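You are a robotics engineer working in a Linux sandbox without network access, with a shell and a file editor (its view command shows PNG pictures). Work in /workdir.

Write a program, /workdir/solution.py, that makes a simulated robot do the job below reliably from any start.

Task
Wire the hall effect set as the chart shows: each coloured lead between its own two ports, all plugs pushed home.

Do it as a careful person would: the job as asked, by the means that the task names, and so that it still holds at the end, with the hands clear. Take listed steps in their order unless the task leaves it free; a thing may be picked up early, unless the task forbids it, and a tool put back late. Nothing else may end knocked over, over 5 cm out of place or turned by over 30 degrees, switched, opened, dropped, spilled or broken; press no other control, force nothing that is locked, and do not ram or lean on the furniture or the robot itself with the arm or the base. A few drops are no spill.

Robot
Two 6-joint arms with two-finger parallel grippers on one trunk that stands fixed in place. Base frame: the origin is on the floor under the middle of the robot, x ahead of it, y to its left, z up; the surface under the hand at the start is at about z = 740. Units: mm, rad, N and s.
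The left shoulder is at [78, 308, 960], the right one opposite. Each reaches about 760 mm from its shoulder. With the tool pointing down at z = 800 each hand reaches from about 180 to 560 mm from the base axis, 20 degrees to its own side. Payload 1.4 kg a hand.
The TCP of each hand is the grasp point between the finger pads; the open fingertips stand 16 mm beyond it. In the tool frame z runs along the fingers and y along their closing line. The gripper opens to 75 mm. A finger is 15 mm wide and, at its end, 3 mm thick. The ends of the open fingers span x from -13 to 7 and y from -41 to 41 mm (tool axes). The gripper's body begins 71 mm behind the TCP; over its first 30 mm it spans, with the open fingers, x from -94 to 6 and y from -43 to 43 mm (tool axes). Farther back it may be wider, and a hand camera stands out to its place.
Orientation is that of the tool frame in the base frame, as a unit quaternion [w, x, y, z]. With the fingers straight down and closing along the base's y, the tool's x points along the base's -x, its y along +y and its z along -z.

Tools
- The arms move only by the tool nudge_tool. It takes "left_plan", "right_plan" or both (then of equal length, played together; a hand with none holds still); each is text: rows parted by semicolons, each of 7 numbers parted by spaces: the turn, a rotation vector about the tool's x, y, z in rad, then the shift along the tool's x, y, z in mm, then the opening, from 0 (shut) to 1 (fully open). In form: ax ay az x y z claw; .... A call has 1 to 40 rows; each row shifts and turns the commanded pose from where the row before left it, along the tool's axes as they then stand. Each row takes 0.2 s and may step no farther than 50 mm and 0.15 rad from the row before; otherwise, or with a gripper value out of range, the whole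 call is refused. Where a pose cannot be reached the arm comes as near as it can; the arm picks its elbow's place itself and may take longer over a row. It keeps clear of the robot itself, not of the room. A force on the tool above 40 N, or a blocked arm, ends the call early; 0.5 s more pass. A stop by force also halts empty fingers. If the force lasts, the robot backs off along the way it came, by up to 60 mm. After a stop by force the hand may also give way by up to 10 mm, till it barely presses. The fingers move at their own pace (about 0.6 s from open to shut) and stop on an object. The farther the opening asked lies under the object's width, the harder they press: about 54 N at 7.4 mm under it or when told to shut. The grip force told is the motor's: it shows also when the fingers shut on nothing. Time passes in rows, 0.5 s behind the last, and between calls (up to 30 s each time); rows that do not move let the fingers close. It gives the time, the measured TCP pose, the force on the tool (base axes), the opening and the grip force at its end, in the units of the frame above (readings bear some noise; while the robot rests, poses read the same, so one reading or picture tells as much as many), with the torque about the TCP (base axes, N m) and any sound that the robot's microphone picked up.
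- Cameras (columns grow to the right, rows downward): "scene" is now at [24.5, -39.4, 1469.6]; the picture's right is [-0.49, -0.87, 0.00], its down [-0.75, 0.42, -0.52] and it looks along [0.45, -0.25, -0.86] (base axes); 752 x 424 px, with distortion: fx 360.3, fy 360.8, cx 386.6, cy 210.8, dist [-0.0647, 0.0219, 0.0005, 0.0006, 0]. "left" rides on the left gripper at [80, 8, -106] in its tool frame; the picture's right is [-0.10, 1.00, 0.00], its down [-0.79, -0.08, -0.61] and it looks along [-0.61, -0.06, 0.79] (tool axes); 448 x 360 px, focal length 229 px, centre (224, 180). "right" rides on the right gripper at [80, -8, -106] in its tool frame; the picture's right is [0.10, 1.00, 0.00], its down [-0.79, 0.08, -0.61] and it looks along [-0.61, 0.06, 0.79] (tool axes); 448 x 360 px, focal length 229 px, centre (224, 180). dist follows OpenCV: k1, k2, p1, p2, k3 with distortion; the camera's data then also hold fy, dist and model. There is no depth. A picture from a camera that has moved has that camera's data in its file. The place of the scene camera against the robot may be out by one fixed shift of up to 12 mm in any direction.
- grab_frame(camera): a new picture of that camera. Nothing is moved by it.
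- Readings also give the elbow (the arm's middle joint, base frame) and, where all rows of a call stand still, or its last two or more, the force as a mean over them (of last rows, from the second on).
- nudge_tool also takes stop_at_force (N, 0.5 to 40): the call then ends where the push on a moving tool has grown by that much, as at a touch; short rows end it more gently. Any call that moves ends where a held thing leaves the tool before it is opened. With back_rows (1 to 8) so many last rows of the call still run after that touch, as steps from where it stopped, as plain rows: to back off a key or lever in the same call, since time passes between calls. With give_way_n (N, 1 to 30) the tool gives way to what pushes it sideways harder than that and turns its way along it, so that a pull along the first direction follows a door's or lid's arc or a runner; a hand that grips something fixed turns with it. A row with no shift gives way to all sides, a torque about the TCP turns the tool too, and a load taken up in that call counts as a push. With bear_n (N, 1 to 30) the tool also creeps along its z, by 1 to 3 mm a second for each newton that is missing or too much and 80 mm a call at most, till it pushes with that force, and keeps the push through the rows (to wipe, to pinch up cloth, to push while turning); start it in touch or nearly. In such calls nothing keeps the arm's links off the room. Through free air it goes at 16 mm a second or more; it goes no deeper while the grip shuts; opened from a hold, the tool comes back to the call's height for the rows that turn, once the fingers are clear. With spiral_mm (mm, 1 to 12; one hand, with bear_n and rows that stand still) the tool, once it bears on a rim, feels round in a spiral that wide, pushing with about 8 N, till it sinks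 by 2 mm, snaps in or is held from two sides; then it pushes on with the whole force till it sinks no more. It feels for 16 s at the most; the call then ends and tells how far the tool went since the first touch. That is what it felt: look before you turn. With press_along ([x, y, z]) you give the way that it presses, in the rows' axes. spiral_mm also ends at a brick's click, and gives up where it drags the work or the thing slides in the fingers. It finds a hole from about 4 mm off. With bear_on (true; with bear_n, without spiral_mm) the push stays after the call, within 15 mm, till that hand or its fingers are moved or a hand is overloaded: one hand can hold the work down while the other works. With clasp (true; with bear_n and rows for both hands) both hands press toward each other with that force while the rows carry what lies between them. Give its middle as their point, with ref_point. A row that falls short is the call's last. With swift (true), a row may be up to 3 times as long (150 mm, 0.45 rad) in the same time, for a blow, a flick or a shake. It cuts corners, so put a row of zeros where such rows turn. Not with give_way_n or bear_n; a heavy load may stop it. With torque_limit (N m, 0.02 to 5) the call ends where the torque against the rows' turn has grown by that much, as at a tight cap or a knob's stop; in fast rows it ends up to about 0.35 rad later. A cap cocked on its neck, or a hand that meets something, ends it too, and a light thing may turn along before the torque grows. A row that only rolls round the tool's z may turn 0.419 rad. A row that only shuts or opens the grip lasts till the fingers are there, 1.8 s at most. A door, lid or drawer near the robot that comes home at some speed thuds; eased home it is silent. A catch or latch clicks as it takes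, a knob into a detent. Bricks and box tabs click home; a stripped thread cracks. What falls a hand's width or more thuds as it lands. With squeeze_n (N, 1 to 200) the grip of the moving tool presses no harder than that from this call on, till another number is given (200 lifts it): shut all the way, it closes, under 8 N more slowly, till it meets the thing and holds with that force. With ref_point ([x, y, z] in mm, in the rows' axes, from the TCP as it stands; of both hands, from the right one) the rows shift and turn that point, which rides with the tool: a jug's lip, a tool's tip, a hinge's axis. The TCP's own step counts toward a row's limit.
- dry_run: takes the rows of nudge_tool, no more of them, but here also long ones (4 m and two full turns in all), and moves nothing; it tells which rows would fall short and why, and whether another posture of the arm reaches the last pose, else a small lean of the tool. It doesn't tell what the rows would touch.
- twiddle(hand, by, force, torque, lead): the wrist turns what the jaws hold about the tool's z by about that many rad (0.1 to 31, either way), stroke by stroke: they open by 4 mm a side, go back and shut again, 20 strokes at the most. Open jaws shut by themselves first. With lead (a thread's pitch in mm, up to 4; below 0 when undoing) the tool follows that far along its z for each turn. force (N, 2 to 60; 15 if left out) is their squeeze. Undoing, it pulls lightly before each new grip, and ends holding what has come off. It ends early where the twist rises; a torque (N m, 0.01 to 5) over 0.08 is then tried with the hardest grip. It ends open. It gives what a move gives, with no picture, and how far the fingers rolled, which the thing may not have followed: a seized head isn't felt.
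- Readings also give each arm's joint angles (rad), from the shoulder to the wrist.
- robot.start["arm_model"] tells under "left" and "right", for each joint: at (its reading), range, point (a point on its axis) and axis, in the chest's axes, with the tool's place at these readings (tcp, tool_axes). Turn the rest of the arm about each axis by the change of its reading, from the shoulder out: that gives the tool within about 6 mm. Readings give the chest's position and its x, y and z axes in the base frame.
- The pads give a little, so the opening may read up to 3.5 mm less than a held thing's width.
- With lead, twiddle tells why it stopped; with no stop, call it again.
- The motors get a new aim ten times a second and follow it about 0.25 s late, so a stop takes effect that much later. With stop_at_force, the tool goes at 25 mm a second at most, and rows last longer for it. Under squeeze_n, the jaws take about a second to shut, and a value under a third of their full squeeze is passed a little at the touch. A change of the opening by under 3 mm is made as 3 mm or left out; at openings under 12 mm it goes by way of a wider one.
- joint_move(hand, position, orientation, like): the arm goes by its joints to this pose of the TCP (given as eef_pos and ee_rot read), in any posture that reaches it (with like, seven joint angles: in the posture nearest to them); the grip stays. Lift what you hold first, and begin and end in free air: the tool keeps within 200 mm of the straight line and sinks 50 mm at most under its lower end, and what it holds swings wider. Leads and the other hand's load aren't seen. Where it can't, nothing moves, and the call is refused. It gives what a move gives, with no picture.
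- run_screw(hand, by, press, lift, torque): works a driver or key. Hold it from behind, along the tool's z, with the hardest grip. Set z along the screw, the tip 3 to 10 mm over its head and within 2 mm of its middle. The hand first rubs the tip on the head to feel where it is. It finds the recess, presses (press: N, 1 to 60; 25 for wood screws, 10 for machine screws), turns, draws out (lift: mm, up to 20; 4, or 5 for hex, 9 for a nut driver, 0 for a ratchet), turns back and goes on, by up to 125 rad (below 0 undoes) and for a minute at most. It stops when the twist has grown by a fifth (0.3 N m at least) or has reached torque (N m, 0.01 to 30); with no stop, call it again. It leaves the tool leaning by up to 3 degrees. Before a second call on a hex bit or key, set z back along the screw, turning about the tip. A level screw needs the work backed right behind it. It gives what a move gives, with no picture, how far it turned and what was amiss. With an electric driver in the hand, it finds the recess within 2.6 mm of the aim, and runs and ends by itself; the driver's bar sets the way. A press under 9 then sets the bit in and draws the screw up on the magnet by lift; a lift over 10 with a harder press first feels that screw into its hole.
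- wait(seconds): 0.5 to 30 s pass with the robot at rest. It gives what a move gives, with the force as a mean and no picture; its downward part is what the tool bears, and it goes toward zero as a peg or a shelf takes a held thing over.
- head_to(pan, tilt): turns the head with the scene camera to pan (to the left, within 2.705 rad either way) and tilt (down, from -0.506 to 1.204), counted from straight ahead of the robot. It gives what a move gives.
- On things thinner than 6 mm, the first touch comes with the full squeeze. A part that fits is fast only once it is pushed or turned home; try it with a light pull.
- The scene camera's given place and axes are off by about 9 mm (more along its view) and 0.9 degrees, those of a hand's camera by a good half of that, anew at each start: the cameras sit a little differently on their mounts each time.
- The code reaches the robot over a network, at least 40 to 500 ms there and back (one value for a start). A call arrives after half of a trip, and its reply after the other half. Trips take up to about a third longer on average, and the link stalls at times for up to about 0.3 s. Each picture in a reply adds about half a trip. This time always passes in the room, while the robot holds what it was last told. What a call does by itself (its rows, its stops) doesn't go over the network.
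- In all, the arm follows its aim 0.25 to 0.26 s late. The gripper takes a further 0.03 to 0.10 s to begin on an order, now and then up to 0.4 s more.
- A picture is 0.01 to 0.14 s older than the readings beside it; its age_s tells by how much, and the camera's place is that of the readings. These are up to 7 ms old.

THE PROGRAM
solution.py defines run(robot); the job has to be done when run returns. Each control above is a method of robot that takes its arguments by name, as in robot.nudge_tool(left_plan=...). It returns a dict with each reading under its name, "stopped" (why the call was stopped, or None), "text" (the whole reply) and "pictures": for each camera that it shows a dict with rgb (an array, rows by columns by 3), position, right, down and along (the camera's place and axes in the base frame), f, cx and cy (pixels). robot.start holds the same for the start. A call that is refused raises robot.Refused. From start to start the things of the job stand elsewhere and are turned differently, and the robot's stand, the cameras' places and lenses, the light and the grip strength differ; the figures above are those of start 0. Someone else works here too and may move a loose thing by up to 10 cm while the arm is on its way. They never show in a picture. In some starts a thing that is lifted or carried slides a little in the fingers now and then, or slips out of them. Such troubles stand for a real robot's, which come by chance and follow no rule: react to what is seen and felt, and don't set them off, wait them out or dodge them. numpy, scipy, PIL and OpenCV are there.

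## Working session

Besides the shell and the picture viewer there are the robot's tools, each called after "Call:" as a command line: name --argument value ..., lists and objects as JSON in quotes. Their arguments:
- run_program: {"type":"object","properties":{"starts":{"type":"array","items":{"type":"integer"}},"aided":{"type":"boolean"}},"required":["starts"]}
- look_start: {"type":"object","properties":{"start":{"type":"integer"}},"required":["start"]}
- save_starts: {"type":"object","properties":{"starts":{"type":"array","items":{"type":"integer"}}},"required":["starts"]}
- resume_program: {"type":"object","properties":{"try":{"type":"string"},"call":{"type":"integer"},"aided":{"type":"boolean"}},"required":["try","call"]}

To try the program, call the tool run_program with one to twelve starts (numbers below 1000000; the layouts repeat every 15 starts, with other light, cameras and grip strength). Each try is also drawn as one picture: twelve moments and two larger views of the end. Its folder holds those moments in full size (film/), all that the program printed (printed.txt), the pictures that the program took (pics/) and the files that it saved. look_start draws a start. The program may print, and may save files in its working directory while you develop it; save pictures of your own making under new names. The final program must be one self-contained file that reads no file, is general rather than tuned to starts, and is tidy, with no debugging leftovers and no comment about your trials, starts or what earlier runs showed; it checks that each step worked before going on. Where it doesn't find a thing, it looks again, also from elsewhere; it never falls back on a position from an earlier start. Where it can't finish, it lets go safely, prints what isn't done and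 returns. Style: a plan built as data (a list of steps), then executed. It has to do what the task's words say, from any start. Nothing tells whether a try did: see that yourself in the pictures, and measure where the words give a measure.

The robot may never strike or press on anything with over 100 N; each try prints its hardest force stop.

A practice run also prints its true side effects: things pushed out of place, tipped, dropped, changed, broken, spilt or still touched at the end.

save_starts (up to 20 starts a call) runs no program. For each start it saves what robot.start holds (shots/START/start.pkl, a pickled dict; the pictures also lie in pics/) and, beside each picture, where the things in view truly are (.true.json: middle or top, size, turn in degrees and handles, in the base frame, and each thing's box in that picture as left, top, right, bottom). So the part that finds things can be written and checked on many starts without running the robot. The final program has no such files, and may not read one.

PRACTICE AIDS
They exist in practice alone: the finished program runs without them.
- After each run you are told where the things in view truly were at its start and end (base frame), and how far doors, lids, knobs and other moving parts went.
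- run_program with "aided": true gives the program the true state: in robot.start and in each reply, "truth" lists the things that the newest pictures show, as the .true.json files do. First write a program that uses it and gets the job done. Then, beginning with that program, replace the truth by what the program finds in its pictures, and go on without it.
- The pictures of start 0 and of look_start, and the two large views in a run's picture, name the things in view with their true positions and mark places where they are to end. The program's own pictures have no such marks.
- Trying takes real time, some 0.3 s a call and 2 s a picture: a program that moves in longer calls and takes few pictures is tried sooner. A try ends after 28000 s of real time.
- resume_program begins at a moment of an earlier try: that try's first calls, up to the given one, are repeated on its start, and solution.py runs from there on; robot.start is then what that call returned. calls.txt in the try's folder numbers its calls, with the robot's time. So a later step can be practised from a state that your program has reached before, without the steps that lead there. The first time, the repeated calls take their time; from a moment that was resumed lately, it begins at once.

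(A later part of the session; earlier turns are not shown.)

```bash
cd /workdir; sed -n 880,1400p solution.py
```

```text
        self.sounds, self.sockets, self.other = [], {}, None
        self.read(robot.start)
        self.command, self.opening = self.q.copy(), FULL_OPENING
        self.lag = {1: FRICTION_LAG.copy(), -1: -FRICTION_LAG}
        at_work = pose([430, self.outward * 170, 800], hand_rotation(0, 0.5))
        out_of_view = pose([230, self.outward * 480, 980], hand_rotation(self.outward * 0.6, 0))
        self.middle = self.chain.solve(at_work, [0.3, 0.4, 1.9, 0.4, 1.6, 0])
        self.parked = self.chain.solve(out_of_view, self.middle)
        camera = inverse(self.chain.forward(self.q)) @ camera_pose(robot.start["pictures"][side])
        self.calibration = Calibration(self.chain, camera, self.middle)

    # where the arm is

    def read(self, reply):
        """Takes in the readings; the tool's pose is read more finely than the joints, so it refines them."""
        self.reply = reply
        self.sounds += [line for line in reply["text"].splitlines() if line.startswith("heard")]
        q = np.array(reply[self.side + "_joint angles"])[JOINTS]
        tool, jacobian = self.chain.jacobian(q)
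        read = pose(reply[self.side + "_eef_pos"], from_quaternion(reply[self.side + "_ee_rot"]))
        weights = np.array([10, 10, 10, 1000, 1000, 1000.0])
        rows = np.vstack([jacobian * weights[:, None], np.eye(6) * 1200])
        self.q = q + np.linalg.lstsq(rows, np.r_[difference(read, tool) * weights, np.zeros(6)], rcond=None)[0]
        self.width = reply[self.side + "_grip_width"]

    @property
    def taken_up(self):
        """To which side each joint's play is taken up."""
        return np.clip((self.command - self.q) / FRICTION_LAG * 2, -1, 1)

    @property
    def joints(self):
        return self.calibration.joints(self.calibration.errors, self.q, self.taken_up)

    @property
    def tool(self):
        return self.calibration.tool(self.calibration.errors, self.q, self.taken_up)

    @property
    def mount(self):
        return self.calibration.mount(self.calibration.errors)

    @property
    def bench(self):
        return self.calibration.bench_pose(self.calibration.errors)

    def solve(self, tool, near=None):
        return self.chain.solve(self.bench @ tool, self.middle if near is None else near)

    # commands

    def rows(self, commands, longest=1.0):
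        """Rows of nudge_tool that lead the commanded pose through these joint angles."""
        rows, last = [], self.chain.forward(self.command)
        for command in commands:
            start, goal = last, self.chain.forward(command)
            step = difference(goal, start) / longest
            count = max(1, math.ceil(max(np.linalg.norm(step[:3]) / 48, np.linalg.norm(step[3:]) / 0.145)))
            for k in range(1, count + 1):
                following = between(start, goal, k / count)
                local = inverse(last) @ following
                numbers = [*turn_vector(local[:3, :3]), *local[:3, 3], self.opening / FULL_OPENING]
                rows.append(" ".join(f"{n:.6f}" for n in numbers))
                last = following
        return rows

    def play(self, commands):
        """Runs the commands; where the robot cuts them short, takes up its command anew and raises Trouble."""
        commands = [np.clip(c, self.chain.low + 0.005, self.chain.high - 0.005) for c in commands]
        rows, before = self.rows(commands), self.q
        for first in range(0, len(rows), 40):
            self.read(self.robot.nudge_tool(**{self.side + "_plan": ";".join(rows[first:first + 40])}))
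            lines = self.reply["text"].splitlines()
            amiss = self.reply["stopped"] or next((line for line in lines if "out of reach" in line), None)
            if amiss:
                self.hold_here()
                raise Trouble(f"{self.side} arm: {amiss}")
        self.command = commands[-1]
        self.calibration.travel(np.linalg.norm(self.q - before))

    def has_heard(self, word):
        return any(word in sound for sound in self.sounds)

    def hold_here(self):
        """Makes the pose where the arm is its commanded pose; the robot does the same to the other arm."""
        tool = self.chain.forward(self.q)
        self.command = self.q.copy()
        try:
            self.read(self.robot.joint_move(hand=self.side, position=[float(v) for v in tool[:3, 3]],
                                            orientation=to_quaternion(tool[:3, :3]),
                                            like=self.reply[self.side + "_joint angles"]))
        except self.robot.Refused as refusal:
            print(f"{self.side} arm: {refusal}")
        self.other.read(self.reply)
        self.other.command = self.other.q.copy()

    def lead(self, path):
        """Commands that make the joints follow a path, each ahead of it by its lag, and the way each goes last."""
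        commands, command, expected, ways = [], self.command.copy(), self.joints, np.zeros(6, int)
        for joints in path:
            moving = np.abs(joints - expected) > JOINT_TOLERANCE
            ways = np.where(moving, np.sign(joints - expected), ways)
            command = np.where(moving, self.command_for(joints, ways), command)
            expected = np.where(moving, joints, expected)
            commands.append(command)
        return commands, ways

    def command_for(self, joints, ways):
        return self.calibration.reading(joints, ways) + np.where(ways > 0, self.lag[1], self.lag[-1]) * np.abs(ways)

    def follow(self, path, rest=1):
        """Follows a path of joint angles; at rest, it goes again if it is astray, or else learns the lags anew."""
        before = self.q
        commands, ways = self.lead(path)
        self.play(commands + commands[-1:] * rest)
        off = difference(self.chain.forward(self.joints), self.chain.forward(path[-1]))[:3]
        if rest and np.linalg.norm(off) > ASTRAY:
            self.hold_here()
            self.play(self.lead(self.timed([self.joints, path[-1]], 100.0))[0])
        elif rest:
            second_half = path[-1] - path[len(path) // 2]
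            for way in (1, -1):
                seen = way * np.clip(way * (self.command - self.q), 0.3 * FRICTION_LAG, 2 * FRICTION_LAG)
                moved = (ways == way) & (way * (self.q - before) > 0.004) & (way * second_half >= 0)
                self.lag[way] = np.where(moved, 0.4 * self.lag[way] + 0.6 * seen, self.lag[way])

    def route(self, waypoints, start=None):
        """Joint angles along straight lines through waypoints (poses or joint angles); None if one is out of reach."""
        path = [self.joints if start is None else start]
        for waypoint in waypoints:
            first, last = path[-1], waypoint if waypoint.ndim == 1 else self.solve(waypoint)
            if last is None:
                return None
            ends = self.chain.forward(first), self.chain.forward(last)
            count = math.ceil(np.linalg.norm(difference(*ends)[:3]) / 70)
            for share in np.arange(1, count) / max(count, 1):
                plain = first + (last - first) * share
                on_line = pose(between(*ends, share)[:3, 3], self.chain.forward(plain)[:3, :3])
                straight = self.chain.solve(on_line, plain)
                path.append(plain if straight is None or np.abs(straight - plain).max() > 0.6 else straight)
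            path.append(last)

    def timed(self, path, speed):
        """A path cut into rows, eased in and out; speed is the top speed in mm a second."""
        tools = [self.chain.forward(joints) for joints in path]
        steps = [difference(b, a) for a, b in zip(tools, tools[1:])]
        lengths = np.r_[0, np.cumsum([max(np.linalg.norm(s[:3]), 330 * np.linalg.norm(s[3:]), 1e-6) for s in steps])]
        count = math.ceil(lengths[-1] / (speed * 0.2)) + 2
        pace = np.minimum(np.minimum(np.arange(1, count + 1) / 2, np.arange(count, 0, -1) / 3), 1)
        along = np.cumsum(pace) / pace.sum() * lengths[-1]
        return np.stack([np.interp(along, lengths, angles) for angles in np.transpose(path)], axis=1)

    def move(self, *waypoints, speed=220.0, rest=1):
        path = self.route(waypoints)
        if path is None:
            raise Trouble(f"{self.side} arm cannot reach {np.round(waypoints[-1][:3, 3])}")
        self.follow(self.timed(path, speed), rest)

    def can_move(self, *waypoints):
        """Whether the waypoints are in reach, with the arm clear of the robot itself."""
        path = self.route(waypoints)
        if path is None:
            return False
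        stride = math.ceil(len(path) / 30)
        rows = self.rows([self.calibration.reading(joints, 0) for joints in [*path[1::stride], path[-1]]], 20)
        return "fall short" not in self.robot.dry_run(**{self.side + "_plan": ";".join(rows)})["text"]

    def press(self, tools, way, force, point):
        """Goes through poses against a contact at a point of the tool, pushing with force N along way."""
        way, joints, ways, commands = self.bench[:3, :3] @ way, self.joints, self.taken_up, []
        for tool in tools:
            last, joints = joints, self.solve(tool, joints)
            if joints is None:
                raise Trouble(f"{self.side} arm is at the end of its reach")
            frame, jacobian = self.chain.jacobian(joints)
            motion = np.linalg.solve(jacobian, np.r_[way, 0, 0, 0]) + (joints - last if commands else 0)
            ways = np.where(np.abs(motion) > 2e-4, np.sign(motion), ways)
            load = jacobian.T @ np.r_[way, np.cross(frame[:3, :3] @ point, way)] * force / STIFFNESS
            commands.append(self.command_for(joints, ways) + load)
        self.play(commands * 2 if len(commands) == 1 else commands)

    def relax(self):
        """Eases off any push."""
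        self.play([self.command + (self.q - self.command) * share for share in (0.4, 0.75, 1.0)])

    def grip(self, opening):
        """Works the fingers; a jolt as they meet something halts them, so then they are told again."""
        self.opening = opening
        try:
            self.play([self.command] * 2)
        except Trouble:
            self.play([self.command] * 2)

    def learn_table(self, q, taken_up):
        """Refines the calibration by readings at which the fingertips stood on the table."""
        calibration = self.calibration
        calibration.learn(lambda errors: apply(calibration.tool(errors, q, taken_up), BETWEEN_TIPS)[2:] / 1.2, 3.0)

    # looking

    def look(self, open_ports, empty=True):
        """A picture of the hand's camera in the bench frame and where the hand hides it; refines the calibration."""
        view = View(self.robot.grab_frame(camera=self.side)["pictures"][self.side], self.mount)
        if empty:
            self.learn_fingertips(view)
        hidden = hand_mask(view.moved(self.mount), self.width)
        self.sockets = self.learn_sockets(view, hidden, open_ports)
        return view.moved(self.camera(self.calibration.errors)), hidden

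    def camera(self, errors):
        return self.calibration.tool(errors, self.q, self.taken_up) @ self.calibration.mount(errors)

    def learn_fingertips(self, view):
        """Refines the camera's pose on the tool by the fingertips in its picture."""
        def expected(errors, points):
            return view.moved(self.calibration.mount(errors)).project(points)

        spread = self.calibration.spread(lambda errors: expected(errors, FINGER_TIP)).max()
        tips = find_fingertips(view, self.width, int(min(4 + 3 * spread, 22)))
        points, pixels = np.array([on_finger(FINGER_TIP, self.width, way) for way in tips]), list(tips.values())
        if tips:
            self.calibration.learn(lambda errors: (expected(errors, points) - pixels).ravel() / 0.7)

    def learn_sockets(self, view, hidden, open_ports):
        """Refines the calibration by the open sockets in a picture; gives the pixels of those that it has used."""
        calibration = self.calibration
        view = view.moved(self.camera(calibration.errors))
        ahead = view.frame[:3, 3] * [0, 1, 0] + UP * PORT_HEIGHT
        doubt = 0.015 + 3.5 * calibration.spread(lambda errors: unit(apply(inverse(self.camera(errors)), ahead))).max()
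        steps = int(calibration.spread(lambda errors: self.camera(errors)[:1, 3])[0] / 7)
        sockets = max((find_sockets(view.moved(shifted(view.frame, AHEAD * 17 * step)), hidden, open_ports, doubt)
                       for step in sorted(range(-steps, steps + 1), key=abs)), key=len)
        ports, pixels = list(sockets), list(sockets.values())

        def misfit(errors):
            return (view.moved(self.camera(errors)).project(PORTS[ports]) - pixels).ravel() / 0.6

        if doubt < 0.12:
            enough = len(ports) >= (1 if doubt < 0.06 else 2)
        else:
            enough = len(ports) >= 4 and len(set(ON_STAGE[ports])) == 2
        return sockets if enough and calibration.learn(misfit) else {}


# ---------------------------------------------------------------- choosing grips and places

BEST_TILT, PLUG_TILTS, CORD_TILTS = 0.5, (0.5, 0.6, 0.4, 0.7, 0.3), (0.25, 0.45)
PIN = AHEAD * PIN_TIP
PIN_DEPTH = PIN_TIP - SLEEVE_END
DROOP = 1.0                   # mm by which a plug sinks in the fingers once it is lifted
NEAREST_CAMERA = 196.0        # mm ahead of the trunk's axis that a low hand's camera has to stay


def hand_is_clear(tool, opening, filled, margin=4.0):
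    """Whether the hand keeps off the boxes and off the plugs in the filled ports."""
    shares = np.linspace(0, 1, 6)[:, None, None]
    lower = np.vstack([FINGER_END[:4], FINGER_ROOT[:4]])
    upper = np.vstack([FINGER_END[[6, 7, 4, 5]], FINGER_ROOT[[7, 5, 6, 4]]])
    finger = (lower * shares + upper * (1 - shares)).reshape(-1, 3)
    camera = grid([62, 98], [-24, 24], [-122, -90])
    x, y, z = apply(tool, np.vstack([on_finger(finger, opening, 1), on_finger(finger, opening, -1), PALM, camera])).T
    sample_card = 45 * ((np.abs(y) < 25) & (x > 25))
    boxes = (x > -margin) & (np.abs(y) < ROW_END + margin) & (z < BOX_HEIGHT + margin + sample_card)
    plugs = [(np.abs(y - PORTS[port, 1]) < 9) & (x > -75) & (z < PORT_HEIGHT + 9) for port in filled]
    return not (boxes.any() or np.any(plugs))


class Grip:
    """A way for an arm to take a lying plug or cord: from behind, or backward, with the hand on the pin's side."""

    def __init__(self, arm, piece, tilt, backward=False):
        self.arm, self.piece, self.tilt, self.backward = arm, piece, tilt, backward
        self.aside, self.opening, self.risk = 0.0, 2 * piece.radius + 11, 0.0
        if piece.lead:
            self.along, self.cost = 0.0, 4.5 + 2 * tilt + backward + piece.lead / 70
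        else:
            self.along = 5.0 if backward else -11.0 - 15 * max(BEST_TILT - tilt, 0)
            self.cost = 6 * abs(tilt - BEST_TILT) + 1.5 * backward

    def tool(self, raised=0.0):
        """The tool's pose with the fingertips so far over the table."""
        rotation = hand_rotation(self.piece.yaw + math.pi * self.backward, self.tilt)
        x, y, _ = apply(self.piece.frame, [self.along, self.aside, 0])
        return pose([x, y, raised - (rotation @ FINGER_TIP)[2]], rotation)

    def held(self, tool=None):
        """The piece's pose in the tool frame once the fingers, standing on the table, have taken and lifted it."""
        tool = self.tool() if tool is None else shifted(tool, -UP * apply(tool, BETWEEN_TIPS)[2])
        lying = inverse(tool) @ shifted(self.piece.frame, -UP * DROOP)
        axis, side = unit(lying[:3, 0] * [1, 0, 1]), LEFT * np.sign(lying[1, 1])
        return pose(lying[:3, 3] * [1, 0, 1], np.array([axis, side, np.cross(axis, side)]).T)

    def moved_to(self, piece):
        """The grip as it stands when the hand has laid what it holds there."""
        moved = copy.copy(self)
        moved.piece, moved.aside, moved.opening = piece, 0.0, 2 * piece.radius + 9
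        return moved

    def is_possible(self, filled):
        arm = self.arm
        if not hand_is_clear(self.tool(), self.opening, filled):
            return False
        joints = [arm.solve(self.tool(raised)) for raised in (-4, 60)]
        if any(q is None for q in joints):
            return False
        self.cost += 3 * max(1.0 - joints[0][2], 0) + 0.5 * abs(joints[0][5])
        return apply(arm.chain.forward(arm.calibration.reading(joints[0], 0)), arm.mount[:3, 3])[0] > NEAREST_CAMERA

    def avoid(self, view, shares, slop):
        """Shifts and narrows the grip away from other cords; gives the risk of pinching one that remains."""
        alongs, asides, radius = np.arange(-34, 35.0), np.arange(-22, 23.0), self.piece.radius
        points = grid(alongs, asides, [CORD_RADIUS + 0.5 - self.piece.position[2]]).reshape(len(alongs), len(asides), 3)
        around = clutter(view, shares, self.piece, points, slop)

        def finger_risk(under, way, gap):
            swept = (way * asides > radius) * np.clip((gap + 2 - way * asides) / slop + 1, 0, 1)
            return 10 * np.max(around * under * swept) + 6 * math.exp((radius - gap) / 1.7) + 0.02 * gap

        options, gaps = [], radius + np.array([2.5, 3.5, 5, 7])
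        for shift in (0, -3, -6, 3, 7) if self.backward or self.piece.lead else (0, -3, -6):
            forward = (alongs - self.along - shift) * (-1 if self.backward else 1)
            under = np.clip(np.minimum(forward + 2, 12 - forward) / slop + 1, 0, 1)[:, None]
            sides = [min((finger_risk(under, way, gap), gap) for gap in gaps) for way in (1, -1)]
            options.append((sides[0][0] + sides[1][0] + 0.1 * abs(shift), shift, sides[0][1], sides[1][1]))
        risk, shift, left, right = min(options)
        self.along, self.aside, self.opening = self.along + shift, (left - right) / 2, left + right
        return risk + 3 * around[np.abs(alongs) < 14][:, np.abs(asides) < 3].mean(axis=1).max()


def aimed(held, port, roll, depth, shift=(0.0, 0.0), lean=(0.0, 0.0)):
    """The tool's pose with the held plug's pin so deep in a port, rolled about the pin and leant about its tip."""
    return pose(PORTS[port] + [depth, *shift], turn([0, *lean]) @ turn([roll, 0, 0])) @ pose(-PIN) @ inverse(held)


def roll_for(arm, held, port):
    """The roll toward its own side with which an arm reaches a port at ease, and its cost; None if it cannot."""
    options = []
    for roll in -arm.outward * np.array([0.0, 0.2, 0.4, 0.55]):
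        if 0.24 < held[2, 0] < 0.74 and hand_is_clear(aimed(held, port, roll, PIN_DEPTH), 11, [], 0.0):
            joints = arm.solve(aimed(held, port, roll, PIN_DEPTH + 6))
            if joints is not None and joints[2] > 0.75:
                options.append((4 * abs(roll) + 12 * max(1.1 - joints[2], 0), roll))
    return min(options)[::-1] if options else None


def uncrossed(one, other, port, other_port):
    """Whether two plugs of a lead lie in the order of their ports, so that wiring them twists no loop into the cord."""
    return (one[1] - other[1]) * (PORTS[port, 1] - PORTS[other_port, 1]) > 0


def likeliest_shift(guesses, misses):
    """Where on the box's front to put the pin next, from weighted guesses at the hole and the places that missed."""
    shifts = grid(*[np.arange(-8, 8.1, 0.5)] * 2)
    belief = sum(weight * (1 + np.sum(((shifts - guess) / [1.3, 1.8]) ** 2, axis=1) / 4) ** -3
                 for guess, weight in guesses)
    for miss in misses:
        belief *= 1 - 0.9 / (1 + np.exp((np.linalg.norm(shifts - miss, axis=1) - 1.8) / 0.4))
    return shifts[cv2.GaussianBlur(belief.reshape(33, 33), (0, 0), 2.6, borderType=cv2.BORDER_CONSTANT).argmax()]


def felt_at(held, camera, depth):
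    """A held plug's pose, corrected along the camera's line of sight where its pin met the box at an unlikely depth."""
    sight = (held[:3, 3] - camera[:3, 3]) * [1, 0, 1]
    return shifted(held, sight * (np.clip(depth, -2.5, 1.0) - depth) / (sight @ held[:3, 0]))


def laying_path(grip, tail, toward):
    """Tool poses that let the hanging plug down at tail and lay its cord behind it, bending toward a point."""
    arm = grip.arm
    side = math.copysign(1, apply(inverse(tail.frame), toward)[1])
    shoulder = apply(inverse(arm.bench), arm.chain.points[0])
    poses = []
    for height, back, aside, tilt in ((465, 0, 0, 1.2), (420, 0, 0, 1.2), (385, 40, 0, 1.1), (325, 105, 0, 1.0),
                                      (255, 130, 35, 0.8), (175, 100, 90, 0.65)):
        point = apply(tail.frame, [24 - back, side * aside, height - SLEEVE_RADIUS])
        yaw = math.atan2(*(point - shoulder)[1::-1]) * min(height / 420, 1)
        poses.append(pose(point + heading(yaw) * (-45 if grip.backward else 32), hand_rotation(yaw, tilt)))
    return poses


def raising_path(arm, tool):
    """Tool poses that lift a lead straight up from where its plug was taken, as far as the arm reaches."""
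    shoulder = apply(inverse(arm.bench), arm.chain.points[0])
    place = tool[:3, 3] * [1, 1, 0]
    yaw = math.atan2(*(place - shoulder)[1::-1])
    stages = ((200, 0.7), (340, 0.95), (465, 1.2))
    poses = [pose(place + UP * height, hand_rotation(yaw, tilt)) for height, tilt in stages]
    return [raised for raised in poses if arm.solve(raised) is not None]


def looking_along(arm, y):
    """The tool's pose with its camera over the plugs at y, looking along the row toward the other arm."""
    rotation = turn(-LEFT * 0.4) @ hand_rotation(-arm.outward * math.pi / 2, 0.45)
    return pose([-16, y, 104] - (rotation @ arm.mount[:3, 3]) * [1, 1, 0], rotation)


def tethered(point, piece, anchors):
    """The nearest point to which a piece of a lead can go without pulling at an end that is plugged in."""
    for anchor in anchors:
        point = anchor + (point - anchor) * min(1.0, (CORD_LENGTH - 25 - piece.lead) / np.linalg.norm(point - anchor))
    return point


# ---------------------------------------------------------------- the job

HEAD_TILT = 0.92
CARRY_HEIGHT = 85.0                           # of the tool over the table
SEATING_FORCES, PULLING_FORCES = (14, 17, 20, 22, 24), (7, 9, 12, 15, 18, 21)
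WIGGLE, WIDE_WIGGLE = (0.028, 0.028), (0.1, 0.03)      # up and down, and to the sides
GIVE = 0.33                                   # mm by which the readings run ahead of the pin for each newton
SAG = 0.0009                                  # rad by which the pin dips for each newton
SAFE_RISK = 4.5                               # of pinching another cord along with a plug
DOUBTFUL_GAP, OPEN_GAP = 0.8, 2.4             # by which a plug is seen to stand out beyond its neighbours
TRIES_FOR_PORT, TRIES_FOR_LEAD, TRIES_IN_ALL = 7, 14, 80
PATIENCE = 6                                  # setbacks with a lead's second end after which the first is unplugged
TRIOS = [range(first, first + 3) for first in range(0, len(PORTS), 3)]       # ports that are inspected together

# Depths and heights of a pin on its way to a port: over any cord that lies in front of it, and under such a cord.
PIN_WAYS = (((-26, 25), (-12, 25), (-7, 0)), ((-26, -17), (-9, -17), (-7, 0)))


class Job:
    """The steps of the wiring, and what is known between them."""

    def __init__(self, robot):
        self.robot = robot
        self.arms = [Arm(robot, side) for side in ("left", "right")]
        self.arms[0].other, self.arms[1].other = self.arms[::-1]
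        self.bench = self.chart = self.head = self.seen = None
        self.pan, self.order, self.tries = 0.0, list(COLOURS), 0
        self.grip = self.held = None          # the grip at work, and the pose in the tool frame of what it holds
        self.filled = set()                   # ports whose plug has snapped in
        self.standing = set()                 # ports in which a plug may stand short of home
        self.inspected = set()                # ports that were looked at since a lead was last handled
        self.freed = set()                    # leads that were lifted clear of the others
        self.jams = []                        # ports in which a plug has jammed
        self.unplugged = []                   # leads that were taken out of the way of such ports
        self.mishaps = []                     # pieces at which a grip has failed
        self.laid = []                        # places where plugs were laid
        self.setbacks = dict.fromkeys(COLOURS, 0)        # failures with each lead's second end

    @property
    def arm(self):
        return self.grip.arm

    def open_ports(self, colour=None):
        return [port for port in (self.chart[colour] if colour else range(len(PORTS))) if port not in self.filled]

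    def colour_of(self, port):
        return next(colour for colour in COLOURS if port in self.chart[colour])

    def anchors(self, colour):
        """Where a lead's cord leaves those of its plugs that are home."""
        return [PORTS[port] + AHEAD * (BOOT_END - SLEEVE_END) for port in self.chart[colour] if port in self.filled]

    # looking at the bench

    def park(self):
        """Takes the empty hands up and out of the scene camera's view."""
        for arm in self.arms:
            if np.abs(arm.joints - arm.parked).max() > 0.25:
                low = self.bench is not None and arm.tool[2, 3] < 130
                up = [shifted(arm.tool, UP * (130 - arm.tool[2, 3]) - AHEAD * 20)] if low else []
                arm.move(*(up if arm.route(up) is not None else []), arm.parked, speed=235, rest=0)

    def scene_views(self):
        """Pictures of the bench in its frame: first the usual one, then with the head turned elsewhere."""
        self.park()
        for pan, tilt in ((0, 0), (0.3, 0.05), (-0.3, 0.05), (0, -0.15), (0, 0.2)):
            wanted = [self.pan + pan, HEAD_TILT + tilt]
            if self.head != wanted:
                self.robot.head_to(pan=wanted[0], tilt=wanted[1])
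                self.head = wanted
            view = View(self.robot.grab_frame(camera="scene")["pictures"]["scene"])
            bench, fit = find_bench(view, self.bench)
            if fit > (0.8 if self.bench is None else 0.6):
                yield view.moved(inverse(bench) @ view.frame), bench

    def find_set(self):
        """Finds the boxes and reads the chart."""
        for view, bench in self.scene_views():
            self.chart = read_chart(view)
            if self.chart:
                self.bench, self.pan = bench, math.atan2(bench[1, 3], bench[0, 3])
                for arm in self.arms:
                    arm.calibration.bench = bench
                return
        raise Trouble("the three boxes and their chart are not seen clearly")

    def calibrate(self, arm):
        """Looks at the sockets from poses like those of the work, until the arm knows where it is."""
        self.park()
        arm.calibration.errors[BENCH] = arm.other.calibration.errors[BENCH]
        out, good, way_in = arm.outward, 0, UP * 60
        for number in range(12):
            back, inner = max(-170, 365 - arm.bench[0, 3]), out * 20 - arm.bench[1, 3]
            x, y, z, yaw, tilt, roll, opening = [
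                (back, out * 156, 110, 0, 0.8, 0, 75), (back + 30, inner + out * 40, 80, -out * 0.3, 0.7, 0, 75),
                (back, inner, 65, out * 0.5, 0.45, 0, 24), (-80, inner + out * 20, 65, 0, 0.5, out * 0.4, 12),
                (-80, out * 270, 65, 0, 0.55, 0, 24), (back, out * 300, 65, -out * 0.6, 0.45, 0, 24)][number % 6]
            tool = pose([x, y, z], turn([-roll, 0, 0]) @ hand_rotation(yaw, tilt))
            if number >= 6 and good >= 4:
                return
            if (good or z > 70) and arm.can_move(shifted(tool, way_in), tool):
                arm.opening = opening
                arm.move(shifted(tool, way_in), tool)
                arm.look(self.open_ports())
                good, way_in = good + (len(arm.sockets) >= 3), UP * 0
        if good < 3:
            raise Trouble(f"the {arm.side} hand's camera does not find the sockets")

    def failures(self, piece):
        """How often a grip has failed at a piece."""
        return sum(other.colour == piece.colour and np.linalg.norm(other.position - piece.position) < 20
                   for other in self.mishaps)

    def survey(self, colour):
        """The pieces by which a lead can be taken; looks also from elsewhere while none of its plugs is seen."""
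        plugs, surveys = [], []
        for view, _ in self.scene_views():
```

```bash
cd /workdir; sed -n 1400,1700p solution.py
```

```text
        for view, _ in self.scene_views():
            surveys.append(Survey(view))
            plugs = sorted(surveys[-1].plugs(colour), key=lambda plug: 0.12 * self.failures(plug) - plug.score)
            if plugs:
                break
        if not surveys:
            raise Trouble("the three boxes are not seen")
        self.seen, plugs = surveys[-1 if plugs else 0], plugs[:len(self.open_ports(colour))]
        return plugs + self.seen.cords(colour, plugs, self.anchors(colour))

    # choosing

    def grips(self, pieces):
        """All ways to take one of the pieces, the best first."""
        found = []
        for piece, arm, backward in itertools.product(pieces, self.arms, (False, True)):
            for tilt in CORD_TILTS if piece.lead else PLUG_TILTS:
                grip = Grip(arm, piece, tilt, backward)
                if grip.is_possible(self.filled):
                    grip.risk = copy.copy(grip).avoid(self.seen.view, self.seen.shares, 3.0) + 5 * self.failures(piece)
                    grip.cost += grip.risk + 8 * max(0.7 - piece.score, 0)
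                    found.append(grip)
        return sorted(found, key=lambda grip: grip.cost)

    def deliveries(self, grips, ports):
        """Pairs of a grip and a port that its arm can take the plug to, the best first."""
        found = []
        for grip, port in itertools.product(grips, ports):
            reach = None if grip.backward or grip.piece.lead else roll_for(grip.arm, grip.held(), port)
            if reach:
                distance = np.linalg.norm(PORTS[port] - grip.piece.position)
                found.append((grip.cost + reach[1] + distance / 150, grip, port))
        return [(grip, port) for _, grip, port in sorted(found, key=lambda option: option[0])]

    def places(self, colour, port, allowed):
        """Free places, the best first, from which an arm could take a plug to a port."""
        distance = np.mean([arm.bench[0, 3] for arm in self.arms])
        nearest = max(365 - distance, MAT_FRONT + 70)
        options = grid(np.arange(nearest, -104, 15.0), np.arange(-360, 361, 15.0), [0, -0.45, 0.45, -1, 1])
        points = np.c_[options[:, :2], [SLEEVE_RADIUS] * len(options)]
        ahead, partner = yaw_rotations(options[:, 2])[:, :, 0], sum(self.chart[colour]) - port
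        crowding = sum(self.seen.crowding(colour, points + ahead * along) * weight
                       for along, weight in ((-22, 10), (-6, 22), (12, 10)))
        tried = sum(0.6 * (np.linalg.norm(points - place.position, axis=1) < 35)
                    for place in self.laid if place.colour == colour)
        costs = (crowding + np.linalg.norm(points - PORTS[port], axis=1) / 200 + np.abs(options[:, 2])
                 + 2 * ~uncrossed(points.T, PORTS[partner], port, partner)
                 + np.maximum(395 - distance - options[:, 0], 0) / 40 + np.maximum(options[:, 0] + 135, 0) / 30 + tried)
        takers = [(arm, tilt) for arm in self.arms for tilt in (0.5, 0.6)
                  if roll_for(arm, Grip(arm, Plug(colour, points[0], 0), tilt).held(), port)]

        def is_in_easy_reach(place, arm, tilt):
            farther = place.at(place.position - LEFT * arm.outward * 30 + AHEAD * 10)
            return Grip(arm, farther, tilt).is_possible(self.filled)

        for k in np.argsort(costs)[:len(costs) // 2]:
            place = Plug(colour, points[k], options[k, 2])
            if allowed(place) and any(is_in_easy_reach(place, arm, tilt) for arm, tilt in takers):
                yield place

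    def settings_down(self, grip, port):
        """The grip as it would stand with its plug laid at one free place or another, the best first.

        A cord that is held too near its plugged end for any of them is taken toward them as far as it goes.
        """
        piece, anchors = grip.piece, self.anchors(grip.piece.colour)

        def at(place):
            laid = piece.laid(place)
            return grip.moved_to(laid.at(tethered(laid.position, laid, anchors)))

        def allowed(place, short):
            down = at(place)
            return (np.linalg.norm((down.piece.plug().position - place.position)[:2]) < short
                    and np.linalg.norm(down.piece.position - piece.position) > 25 and down.is_possible(self.filled))

        for short in (15, 300) if piece.lead else (1,):
            yield from map(at, self.places(piece.colour, port, lambda place: allowed(place, short)))

    def plan_lift(self, grip, ports):
        """Actions that lift a lead clear by one plug, lay the other in reach, and deliver or set down the first."""
        colour, arm = grip.piece.colour, grip.arm
        port = next((port for _, port in self.deliveries([grip], ports)), None)
        if port is None:
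            port, other = sorted(ports, key=lambda p: -arm.outward * PORTS[p, 1])
            downs = itertools.islice(self.settings_down(grip, port), 0, 30, 6)
            ends = [(down.piece.position, (self.set_down, down)) for down in downs]
        else:
            other = next(p for p in ports if p != port)
            ends = [(PORTS[port], (self.insert, port))]
        for end, last in ends:
            def allowed(place):
                offset = apply(inverse(place.frame), end)
                return (abs(offset[1]) > 70 and np.linalg.norm(offset) < 280 and abs(place.yaw) < 0.5
                        and all(arm.solve(tool) is not None for tool in laying_path(grip, place, end)))

            for tail in itertools.islice(self.places(colour, other, allowed), 0, 40, 4):
                path = laying_path(grip, tail, end)
                if arm.can_move(*path):
                    return [(self.lift_out, path), last]
        return []

    def plan_shift(self, grip, ports):
        """Actions that bring a plug, once it or its cord is held, to where it can be taken to its port."""
        port = min(ports, key=lambda port: np.linalg.norm(PORTS[port] - grip.piece.position))
        for down in itertools.islice(self.settings_down(grip, port), 0, 16, 4):
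            if grip.arm.can_move(down.tool(120), down.tool()):
                return [(self.draw_out if grip.piece.lead else self.set_down, down)]
        return []

    def next_actions(self, colour):
        """What to do next for a lead, as a list of actions with their arguments."""
        ports = self.open_ports(colour)
        for port in self.standing.intersection(ports):
            return [(self.reseat, port)]
        if len(ports) == 1 and self.setbacks[colour] >= PATIENCE:
            return [(self.start_over, sum(self.chart[colour]) - ports[0])]
        grips = self.grips(self.survey(colour))
        direct = self.deliveries(grips, ports)
        choices = [(grip, port) for grip, port in direct if grip.risk < SAFE_RISK]
        if len(ports) == 2:
            both = [(first, port) for first, port in choices
                    if any(uncrossed(first.piece.position, second.piece.position, port, partner)
                           and uncrossed(PORTS[port], second.piece.position, port, partner)
                           for second, partner in choices)]
            far = any(np.linalg.norm(PORTS[port] - grip.piece.position) > 260 for grip, port in both[:1])
            tangled = far or self.seen.touches(colour, filter(self.anchors, COLOURS))
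            choices = (both or choices) if colour in self.freed else ([] if tangled else both)
        for grip, port in choices[:6]:
            if grip.arm.can_move(grip.tool(120), grip.tool()):
                return [(self.pick, grip), (self.insert, port)]
        served = dict(reversed(direct))
        for grip in sorted(grips, key=lambda grip: grip.cost - 1.5 * (grip in served))[:16]:
            if grip.arm.can_move(grip.tool(120), grip.tool()):
                if len(ports) == 1 and grip in served:
                    return [(self.pick, grip), (self.insert, served[grip])]
                can_lift = len(ports) == 2 and not grip.piece.lead
                actions = (can_lift and self.plan_lift(grip, ports)) or self.plan_shift(grip, ports)
                if actions:
                    return [(self.pick, grip), *actions]
        raise Trouble("no hand can take it" if grips else "no part of it is seen within reach")

    # handling a lead

    def pick(self, grip):
        """Takes a lying plug or cord: looks at it from above, sets the fingertips on the table beside it, closes."""
        self.grip, self.held, self.inspected = grip, None, set()
        arm, expected, daring = grip.arm, grip.piece, SAFE_RISK + 4 * self.failures(grip.piece)
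        self.mishaps.append(expected)
        arm.opening = 25.0
        arm.move(grip.tool(120), grip.tool(50))
        view, hidden = arm.look(self.open_ports())
        shares = table_shares(view, 61, hidden)
        seen = expected.seen_in(view, shares[expected.colour])
        if seen is None:
            self.mishaps.append(expected)
            raise Trouble(f"the {expected} is not there")
        grip.piece = seen
        grip.risk = grip.avoid(view, shares, 2.0)
        if grip.risk > daring:
            raise Trouble(f"the {grip.piece} lies too close to another cord")
        if not grip.is_possible(self.filled):
            raise Trouble(f"the {grip.piece} cannot be taken as it lies")
        arm.opening = grip.opening
        forward = heading(grip.piece.yaw + math.pi * grip.backward)
        arm.move(shifted(grip.tool(32), -forward * 3), grip.tool(15), speed=120)
        self.touch_table(grip)
        touch, self.held = (arm.q, arm.taken_up), grip.held(arm.tool)
        arm.grip(0)
        width = arm.width
        if not expected.widths[0] < width < expected.widths[1]:
            arm.grip(grip.opening)
            raise Trouble(f"the fingers closed to {width} mm on the {grip.piece}")
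        arm.learn_table(*touch)
        arm.move(shifted(arm.tool, UP * 22), speed=100, rest=0)
        self.mishaps.pop()

    def touch_table(self, grip):
        self.arm.move(grip.tool(2), speed=50, rest=0)
        with contextlib.suppress(Trouble):
            self.arm.press([grip.tool()], -UP, 2.5, BETWEEN_TIPS)

    def is_holding(self):
        return self.held is not None and self.arm.opening == 0 and self.arm.width > self.grip.piece.widths[0] / 2

    def bring(self, *waypoints, speed, rest=1):
        """Moves what the hand holds, and checks that it is still there and that no cord holds the hand back."""
        self.arm.move(*waypoints, speed=speed, rest=rest)
        if not self.is_holding():
            raise Trouble(f"the {self.grip.piece.name} has left the fingers")
        short = np.linalg.norm(difference(self.arm.tool, waypoints[-1])[:3])
        if short > 14:
            raise Trouble(f"the hand is held back by {short:.0f} mm")

    def rising(self):
        """The waypoint, if one is needed, that takes the hand up over the other leads.

        A plug also goes backward and dips its pin, so that a cord which lies on the pin slides off.
        """
        tool, options = self.arm.tool, ((25, 0.45), (25, 0), (0, 0))
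        if tool[2, 3] >= CARRY_HEIGHT:
            return []
        for back, dip in options[2 if self.grip.piece.lead else self.grip.backward:]:
            up = tool @ self.held @ pose(-AHEAD * back, turn(LEFT * dip)) @ inverse(self.held)
            up[2, 3] = CARRY_HEIGHT
            if hand_is_clear(up, 11, []) and self.arm.can_move(up):
                return [up]
        return []

    def lift_out(self, path):
        """Lifts the held lead until it hangs free, then lays it down along a path."""
        self.bring(*self.rising(), *raising_path(self.arm, self.arm.tool), path[0], speed=170, rest=4)
        self.arm.move(*path[1:], speed=150, rest=0)
        self.freed.add(self.grip.piece.colour)

    def draw_out(self, grip):
        """Lifts the held cord until its plug hangs free, and lets it down so that the plug lies ahead of the hand."""
        arm, cord = self.arm, grip.piece
        hanging = [shifted(arm.tool, UP * (cord.lead + 15)),
                   shifted(grip.tool(cord.lead + 35), heading(cord.yaw) * (cord.trail + 10))]
        hanging = [pose(tethered(tool[:3, 3], cord, self.anchors(cord.colour)), tool[:3, :3]) for tool in hanging]
        hanging = [tool for tool in hanging if arm.solve(tool) is not None and hand_is_clear(tool, 0, self.filled)]
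        self.bring(*(hanging or [grip.tool(CARRY_HEIGHT)]), speed=150, rest=3)
        self.bring(grip.tool(10), speed=110)
        self.release(grip)

    def set_down(self, grip):
        """Lays what the hand holds on the table."""
        self.bring(*self.rising(), grip.tool(CARRY_HEIGHT - 15), grip.tool(14), speed=170)
        self.touch_table(grip)
        self.release(grip)

    def release(self, grip):
        self.arm.grip(grip.opening)
        self.arm.move(grip.tool(35), speed=120, rest=0)
        self.laid.append(grip.piece.plug())

    def insert(self, port):
        """Brings the held plug to a port, feels for the hole and pushes it home; lays it down anew if that fails."""
        arm, taken, misses, bias = self.arm, self.held, [], np.zeros(2)
        reach = roll_for(arm, taken, port)
        if reach:
            self.approach(port, reach[0])
        for number in range(TRIES_FOR_PORT):
            reach = reach and self.look_at_plug(taken, 0.41 * (number > 1)) and roll_for(arm, self.held, port)
            if not reach:
                break
            roll, as_taken = reach[0], (arm.tool[:3, :3] @ (apply(self.held, PIN) - apply(taken, PIN)))[1:]
            shift = likeliest_shift([(0.0, 1.0), (as_taken, 0.4 / (1 + np.sum(as_taken ** 2) / 16))],
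                                    [self.pin_in(port, tool)[1:] for tool in misses])
            way = PIN_WAYS[self.jams.count(port) % len(PIN_WAYS)]
            way_in = [aimed(self.held, port, roll, depth, shift + bias + [0, over]) for depth, over in way]
            self.bring(*way_in, speed=70)
            self.standing.add(port)
            arm.move(aimed(self.held, port, roll, 3, shift + bias), speed=45, rest=0)
            tool, off = arm.tool, shift - self.pin_in(port)[1:]
            bias += 0.7 * np.clip(off, -5, 5) * (np.abs(off) > 1.2)
            arm.sounds.clear()
            met = self.shove(port, roll, 3)
            if met < 11 and self.sinks_in(port, roll, met):
                if self.seat(port, roll, (3,)):
                    return
                self.approach(port, roll)
            else:
                misses.append(tool)
                taken = felt_at(self.held, arm.mount, met) if 2.5 < abs(met + 0.5) < 8 else taken
                arm.relax()
                self.bring(shifted(arm.tool, -AHEAD * 18), aimed(self.held, port, roll, -27), speed=90)
                self.standing.remove(port)
        self.lay_aside(port)
        raise Trouble(f"the plug did not go into port {PORT_NAMES[port]} as it was held")

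    def regrip(self, port, gap):
        """Takes hold of the plug that stands in a port, gap mm short of home; gives the hand's roll."""
        self.park()
        lying, options = Plug(self.colour_of(port), [-120, PORTS[port, 1], SLEEVE_RADIUS], 0), []
        for grip in (Grip(arm, lying, tilt) for arm in self.arms for tilt in (0.5, 0.6)):
            held = grip.held() @ pose(UP * 3)
            if reach := roll_for(grip.arm, held, port):
                options.append((grip.cost + reach[1], grip, held, reach[0]))
        if not options:
            raise Trouble(f"no hand reaches port {PORT_NAMES[port]}")
        _, self.grip, self.held, roll = min(options, key=lambda option: option[0])
        arm, around = self.arm, aimed(self.held, port, roll, PIN_DEPTH - gap)
        arm.opening = 23.0
        arm.move(shifted(around, [-30, 0, 90]), shifted(around, turn([roll, 0, 0]) @ [-8, 0, 32]))
        arm.move(around, speed=70)
        arm.grip(0)
        if arm.width < Plug.widths[0]:
            self.let_go(roll)
            if port not in self.gaps(TRIOS[port // 3]):
                self.standing.discard(port)
                self.filled.discard(port)
            raise Trouble(f"the fingers found no plug in port {PORT_NAMES[port]}")
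        arm.sounds.clear()
        return roll

    def reseat(self, port):
        """Grips anew a plug that stands in a port short of home, and pushes it home.

        One that jams is taken out and inserted the other way round the cord that it has pinched. If it jams again,
```

```bash
cd /workdir; sed -n 1700,1950p solution.py
```

```text
        One that jams is taken out and inserted the other way round the cord that it has pinched. If it jams again,
        it is laid down, and that cord's lead is unplugged to be wired later.
        """
        self.inspected = set()
        if self.seat(port, self.regrip(port, 5.0), PULLING_FORCES):
            return
        self.jams.append(port)
        if self.jams.count(port) % len(PIN_WAYS):
            self.insert(port)
        else:
            self.lay_aside(port)
            self.clear(port)

    def clear(self, port):
        """Unplugs the nearer end of the lead whose cord most likely lies across a port."""
        self.survey(self.colour_of(port))
        signs = self.seen.in_front_of(port)

        def unlikeliness(other):
            colour = self.colour_of(other)
            return abs(PORTS[other, 1] - PORTS[port, 1]) / 200 - signs[colour] + 0.6 * self.unplugged.count(colour)

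        suspects = self.filled.difference(self.chart[self.colour_of(port)])
        if suspects:
            other = min(suspects, key=unlikeliness)
            self.unplugged.append(self.colour_of(other))
            self.unplug(other)
            self.lay_aside(other)

    def start_over(self, port):
        """Unplugs a lead whose other end cannot be got in, and lifts it clear so that it untwists and lies anew."""
        colour = self.colour_of(port)
        self.setbacks[colour] = 0
        self.survey(colour)
        self.unplug(port)
        for action, argument in self.plan_lift(self.grip, self.chart[colour]) or [(self.lay_aside, port)]:
            action(argument)

    def unplug(self, port):
        self.inspected = set()
        roll = self.regrip(port, 1.5)
        self.filled.remove(port)
        self.standing.add(port)
        self.take_out(port, roll, PULLING_FORCES)

    def lay_aside(self, port):
        """Lays the held plug down where it can be taken to its port again."""
        self.set_down(next(self.settings_down(self.grip, port), self.grip))

    def press_again(self, port, gap):
        """Grips anew a plug that has snapped in, and pushes it the rest of the way."""
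        roll = self.regrip(port, gap + 1.5)
        for force in SEATING_FORCES[:3]:
            self.shove(port, roll, force, WIGGLE)
        self.let_go(roll)

    def approach(self, port, roll):
        before = aimed(self.held, port, roll, -27)
        self.bring(*self.rising(), shifted(before, [-18, 0, 45]), before, speed=190)

    def look_at_plug(self, taken, least_fit):
        """Looks at the sockets and at how the plug sits in the fingers; false if it sits unclearly or has slid."""
        view, hidden = self.arm.look(self.open_ports(), empty=False)
        ground = np.median(view.rgb[table_mask(view, hidden)], axis=0)
        seen, fit = fit_held_plug(view.moved(self.arm.mount), ground, self.grip.piece.colour, taken)
        self.held = seen if fit > 0.26 else taken
        return self.arm.width > Plug.widths[0] and max(fit, 0) >= least_fit

    def pin_in(self, port, tool=None):
        """Where the tip of the held plug's pin is, or was at another pose of the tool, from the mouth of a port."""
        return apply((self.arm.tool if tool is None else tool) @ self.held, PIN) - PORTS[port]

    def shove(self, port, roll, force, wiggle=None):
        """Pushes the held plug toward a port (below 0: pulls it), perhaps wiggling it; gives the pin's depth."""
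        leans = [(0, 0)]
        if wiggle:
            leans += [*(wiggle * heading(angle)[:2] for angle in np.arange(9) * math.pi / 4), (0, 0)]
        (depth, *shift), way = self.pin_in(port), np.sign(force)
        tools = [aimed(self.held, port, roll, depth + 3 * way, shift, (dip - SAG * force, yaw)) for dip, yaw in leans]
        try:
            self.arm.press(tools, AHEAD * way, abs(force), apply(self.held, PIN))
        except Trouble:
            force = 3 * way
        return self.pin_in(port)[0] - GIVE * force

    def sinks_in(self, port, roll, met):
        """Whether the pin, which met something at that depth, gives way to a push, as it does only in the hole."""
        depth = self.shove(port, roll, 11)
        if 0.4 < depth - met < 2.5 and depth < 8:
            depth = self.shove(port, roll, 13, WIDE_WIGGLE)
        return depth - met > 2.5 or depth > 8 or self.arm.has_heard("snap")

    def seat(self, port, roll, pulls):
        """Pushes a plug home and lets go of it (true) or, if it does not snap in, takes it out again (false)."""
        if not self.push_home(port, roll):
            self.take_out(port, roll, pulls)
            return False
        self.standing.remove(port)
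        self.filled.add(port)
        self.let_go(roll)
        return True

    def take_out(self, port, roll, pulls):
        if not self.pull_out(port, roll, pulls):
            self.let_go(roll)
            raise Trouble(f"the plug stands in port {PORT_NAMES[port]} short of home")
        self.standing.remove(port)

    def push_home(self, port, roll):
        """Pushes harder and harder until the plug snaps in, and then once more; gives whether it did.

        A hand that goes on beyond home without a snap has lost its hold, and stops.
        """
        for force in SEATING_FORCES:
            depth = self.shove(port, roll, force, WIGGLE)
            if self.arm.has_heard("snap"):
                self.shove(port, roll, min(force + 3, 22))
                return True
            if depth > PIN_DEPTH + 6:
                break
        return False

    def pull_out(self, port, roll, forces):
        """Pulls harder and harder until the hand comes away; gives whether it did so with the plug."""
        self.arm.relax()
        start = self.pin_in(port)[0]
        for force in forces:
            if self.shove(port, roll, -force, WIGGLE) < start - 12:
                self.arm.relax()
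                return self.is_holding()
        return False

    def let_go(self, roll):
        self.held = None
        self.arm.relax()
        self.arm.grip(23.0)
        self.arm.move(shifted(self.arm.tool, turn([roll, 0, 0]) @ [-14, 0, 32]), speed=100, rest=0)

    def recover(self):
        """Puts what a hand still holds back where it lay, unless it sticks in a port, and opens the fingers."""
        taken = self.standing | self.filled
        if self.is_holding() and all(np.linalg.norm(self.pin_in(port) - AHEAD * 12) > 16 for port in taken):
            self.mishaps.append(self.grip.piece)
            with contextlib.suppress(Trouble):
                self.set_down(self.grip)
        if self.grip and self.arm.opening == 0:
            self.arm.grip(22.0)

    # the steps of the plan

    def choose_order(self):
        """Puts first the leads whose plugs lie nearest to the boxes, where the others would cover them."""
        for view, _ in itertools.islice(self.scene_views(), 1):
            survey = Survey(view)
            nearness = {colour: min([plug.position[0] for plug in survey.plugs(colour)[:2]], default=-500)
                        for colour in COLOURS}
            self.order.sort(key=nearness.get, reverse=True)

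    def wire(self, rank):
        """Works on a lead until both its plugs are home."""
        colour = self.order[rank]
        for _ in range(TRIES_FOR_LEAD):
            if not self.open_ports(colour) or self.tries == TRIES_IN_ALL:
                return
            self.tries += 1
            try:
                for action, argument in self.next_actions(colour):
                    action(argument)
            except Trouble as trouble:
                print(f"{colour} lead: {trouble}")
                self.setbacks[colour] += len(self.open_ports(colour)) == 1
                self.recover()

    def gaps(self, ports):
        """How far the plugs in neighbouring ports stand out beyond the deepest of them, where that is seen clearly."""
        arm = self.arms[int(PORTS[ports[0], 1] < 0)]
        seen = {port: [] for port in ports if port in self.filled | self.standing}
        self.park()
        way_in = [-60, 0, 40]
        for beyond in (72, 52, 62, 90):
            tool = looking_along(arm, arm.outward * (np.abs(PORTS[ports, 1]).max() + beyond))
            if any(len(gaps) < 2 for gaps in seen.values()) and arm.can_move(shifted(tool, way_in), tool):
                arm.opening = 15.0
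                arm.move(shifted(tool, way_in), tool)
                (view, _), way_in = arm.look([]), UP * 0
                outs = {port: out for port in seen if (out := standing_out(view, port)) is not None}
                deepest = [out for out in outs.values() if out < min(outs.values()) + 0.8]
                for port, out in outs.items():
                    seen[port].append(out - min(np.mean(deepest), 3.0))
        return {port: np.median(gaps) for port, gaps in seen.items() if gaps}

    def inspect(self, ports):
        """Looks whether the plugs in neighbouring ports are fully home, and pushes those in doubt once more."""
        if self.inspected.issuperset(ports):
            return
        gaps = self.gaps(ports)
        doubtful = [port for port in ports if port in self.filled and gaps.get(port, math.inf) > DOUBTFUL_GAP]
        for port in doubtful:
            self.press_again(port, gaps.get(port, 2.0))
        for port, gap in (self.gaps(ports) if doubtful else gaps).items():
            if port in self.filled and gap > OPEN_GAP:
                print(f"The plug in port {PORT_NAMES[port]} stands {gap:.1f} mm short of home.")
                self.filled.remove(port)
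                self.standing.add(port)
        self.inspected.update(ports)

    def report(self):
        if self.chart is None:
            print("Not done: no lead is wired.")
        for colour in COLOURS if self.chart else []:
            for port in self.open_ports(colour):
                print(f"Not done: the {colour} lead is not plugged into port {PORT_NAMES[port]}.")


# ---------------------------------------------------------------- the plan

PASSES = 4
Step = collections.namedtuple("Step", "name action arguments is_vital", defaults=((), False))


def make_plan(job):
    """The job as a list of steps. Wiring and inspecting are repeated; they do nothing where all is well."""
    plan = [Step("find the set and read its chart", job.find_set, is_vital=True)]
    plan += [Step(f"calibrate the {arm.side} arm", job.calibrate, (arm,), is_vital=True) for arm in job.arms]
    plan += [Step("choose the order of the leads", job.choose_order)]
    for _ in range(PASSES):
        plan += [Step(f"wire lead {rank + 1}", job.wire, (rank,)) for rank in range(len(COLOURS))]
        plan += [Step(f"inspect the plugs from port {PORT_NAMES[trio[0]]} on", job.inspect, (trio,)) for trio in TRIOS]
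    return plan


def perform(job, step):
    """Carries out a step, and if it fails, lets go safely and tries once more; gives whether it worked."""
    for _ in range(2):
        try:
            step.action(*step.arguments)
            return True
        except Exception as trouble:
            print(f"Could not {step.name}: {trouble!r}")
            with contextlib.suppress(Trouble, job.robot.Refused):
                job.recover()
    return False


def run(robot):
    job = Job(robot)
    for step in make_plan(job):
        if not perform(job, step) and step.is_vital:
            break
    perform(job, Step("take the hands clear", job.park))
    job.report()
```

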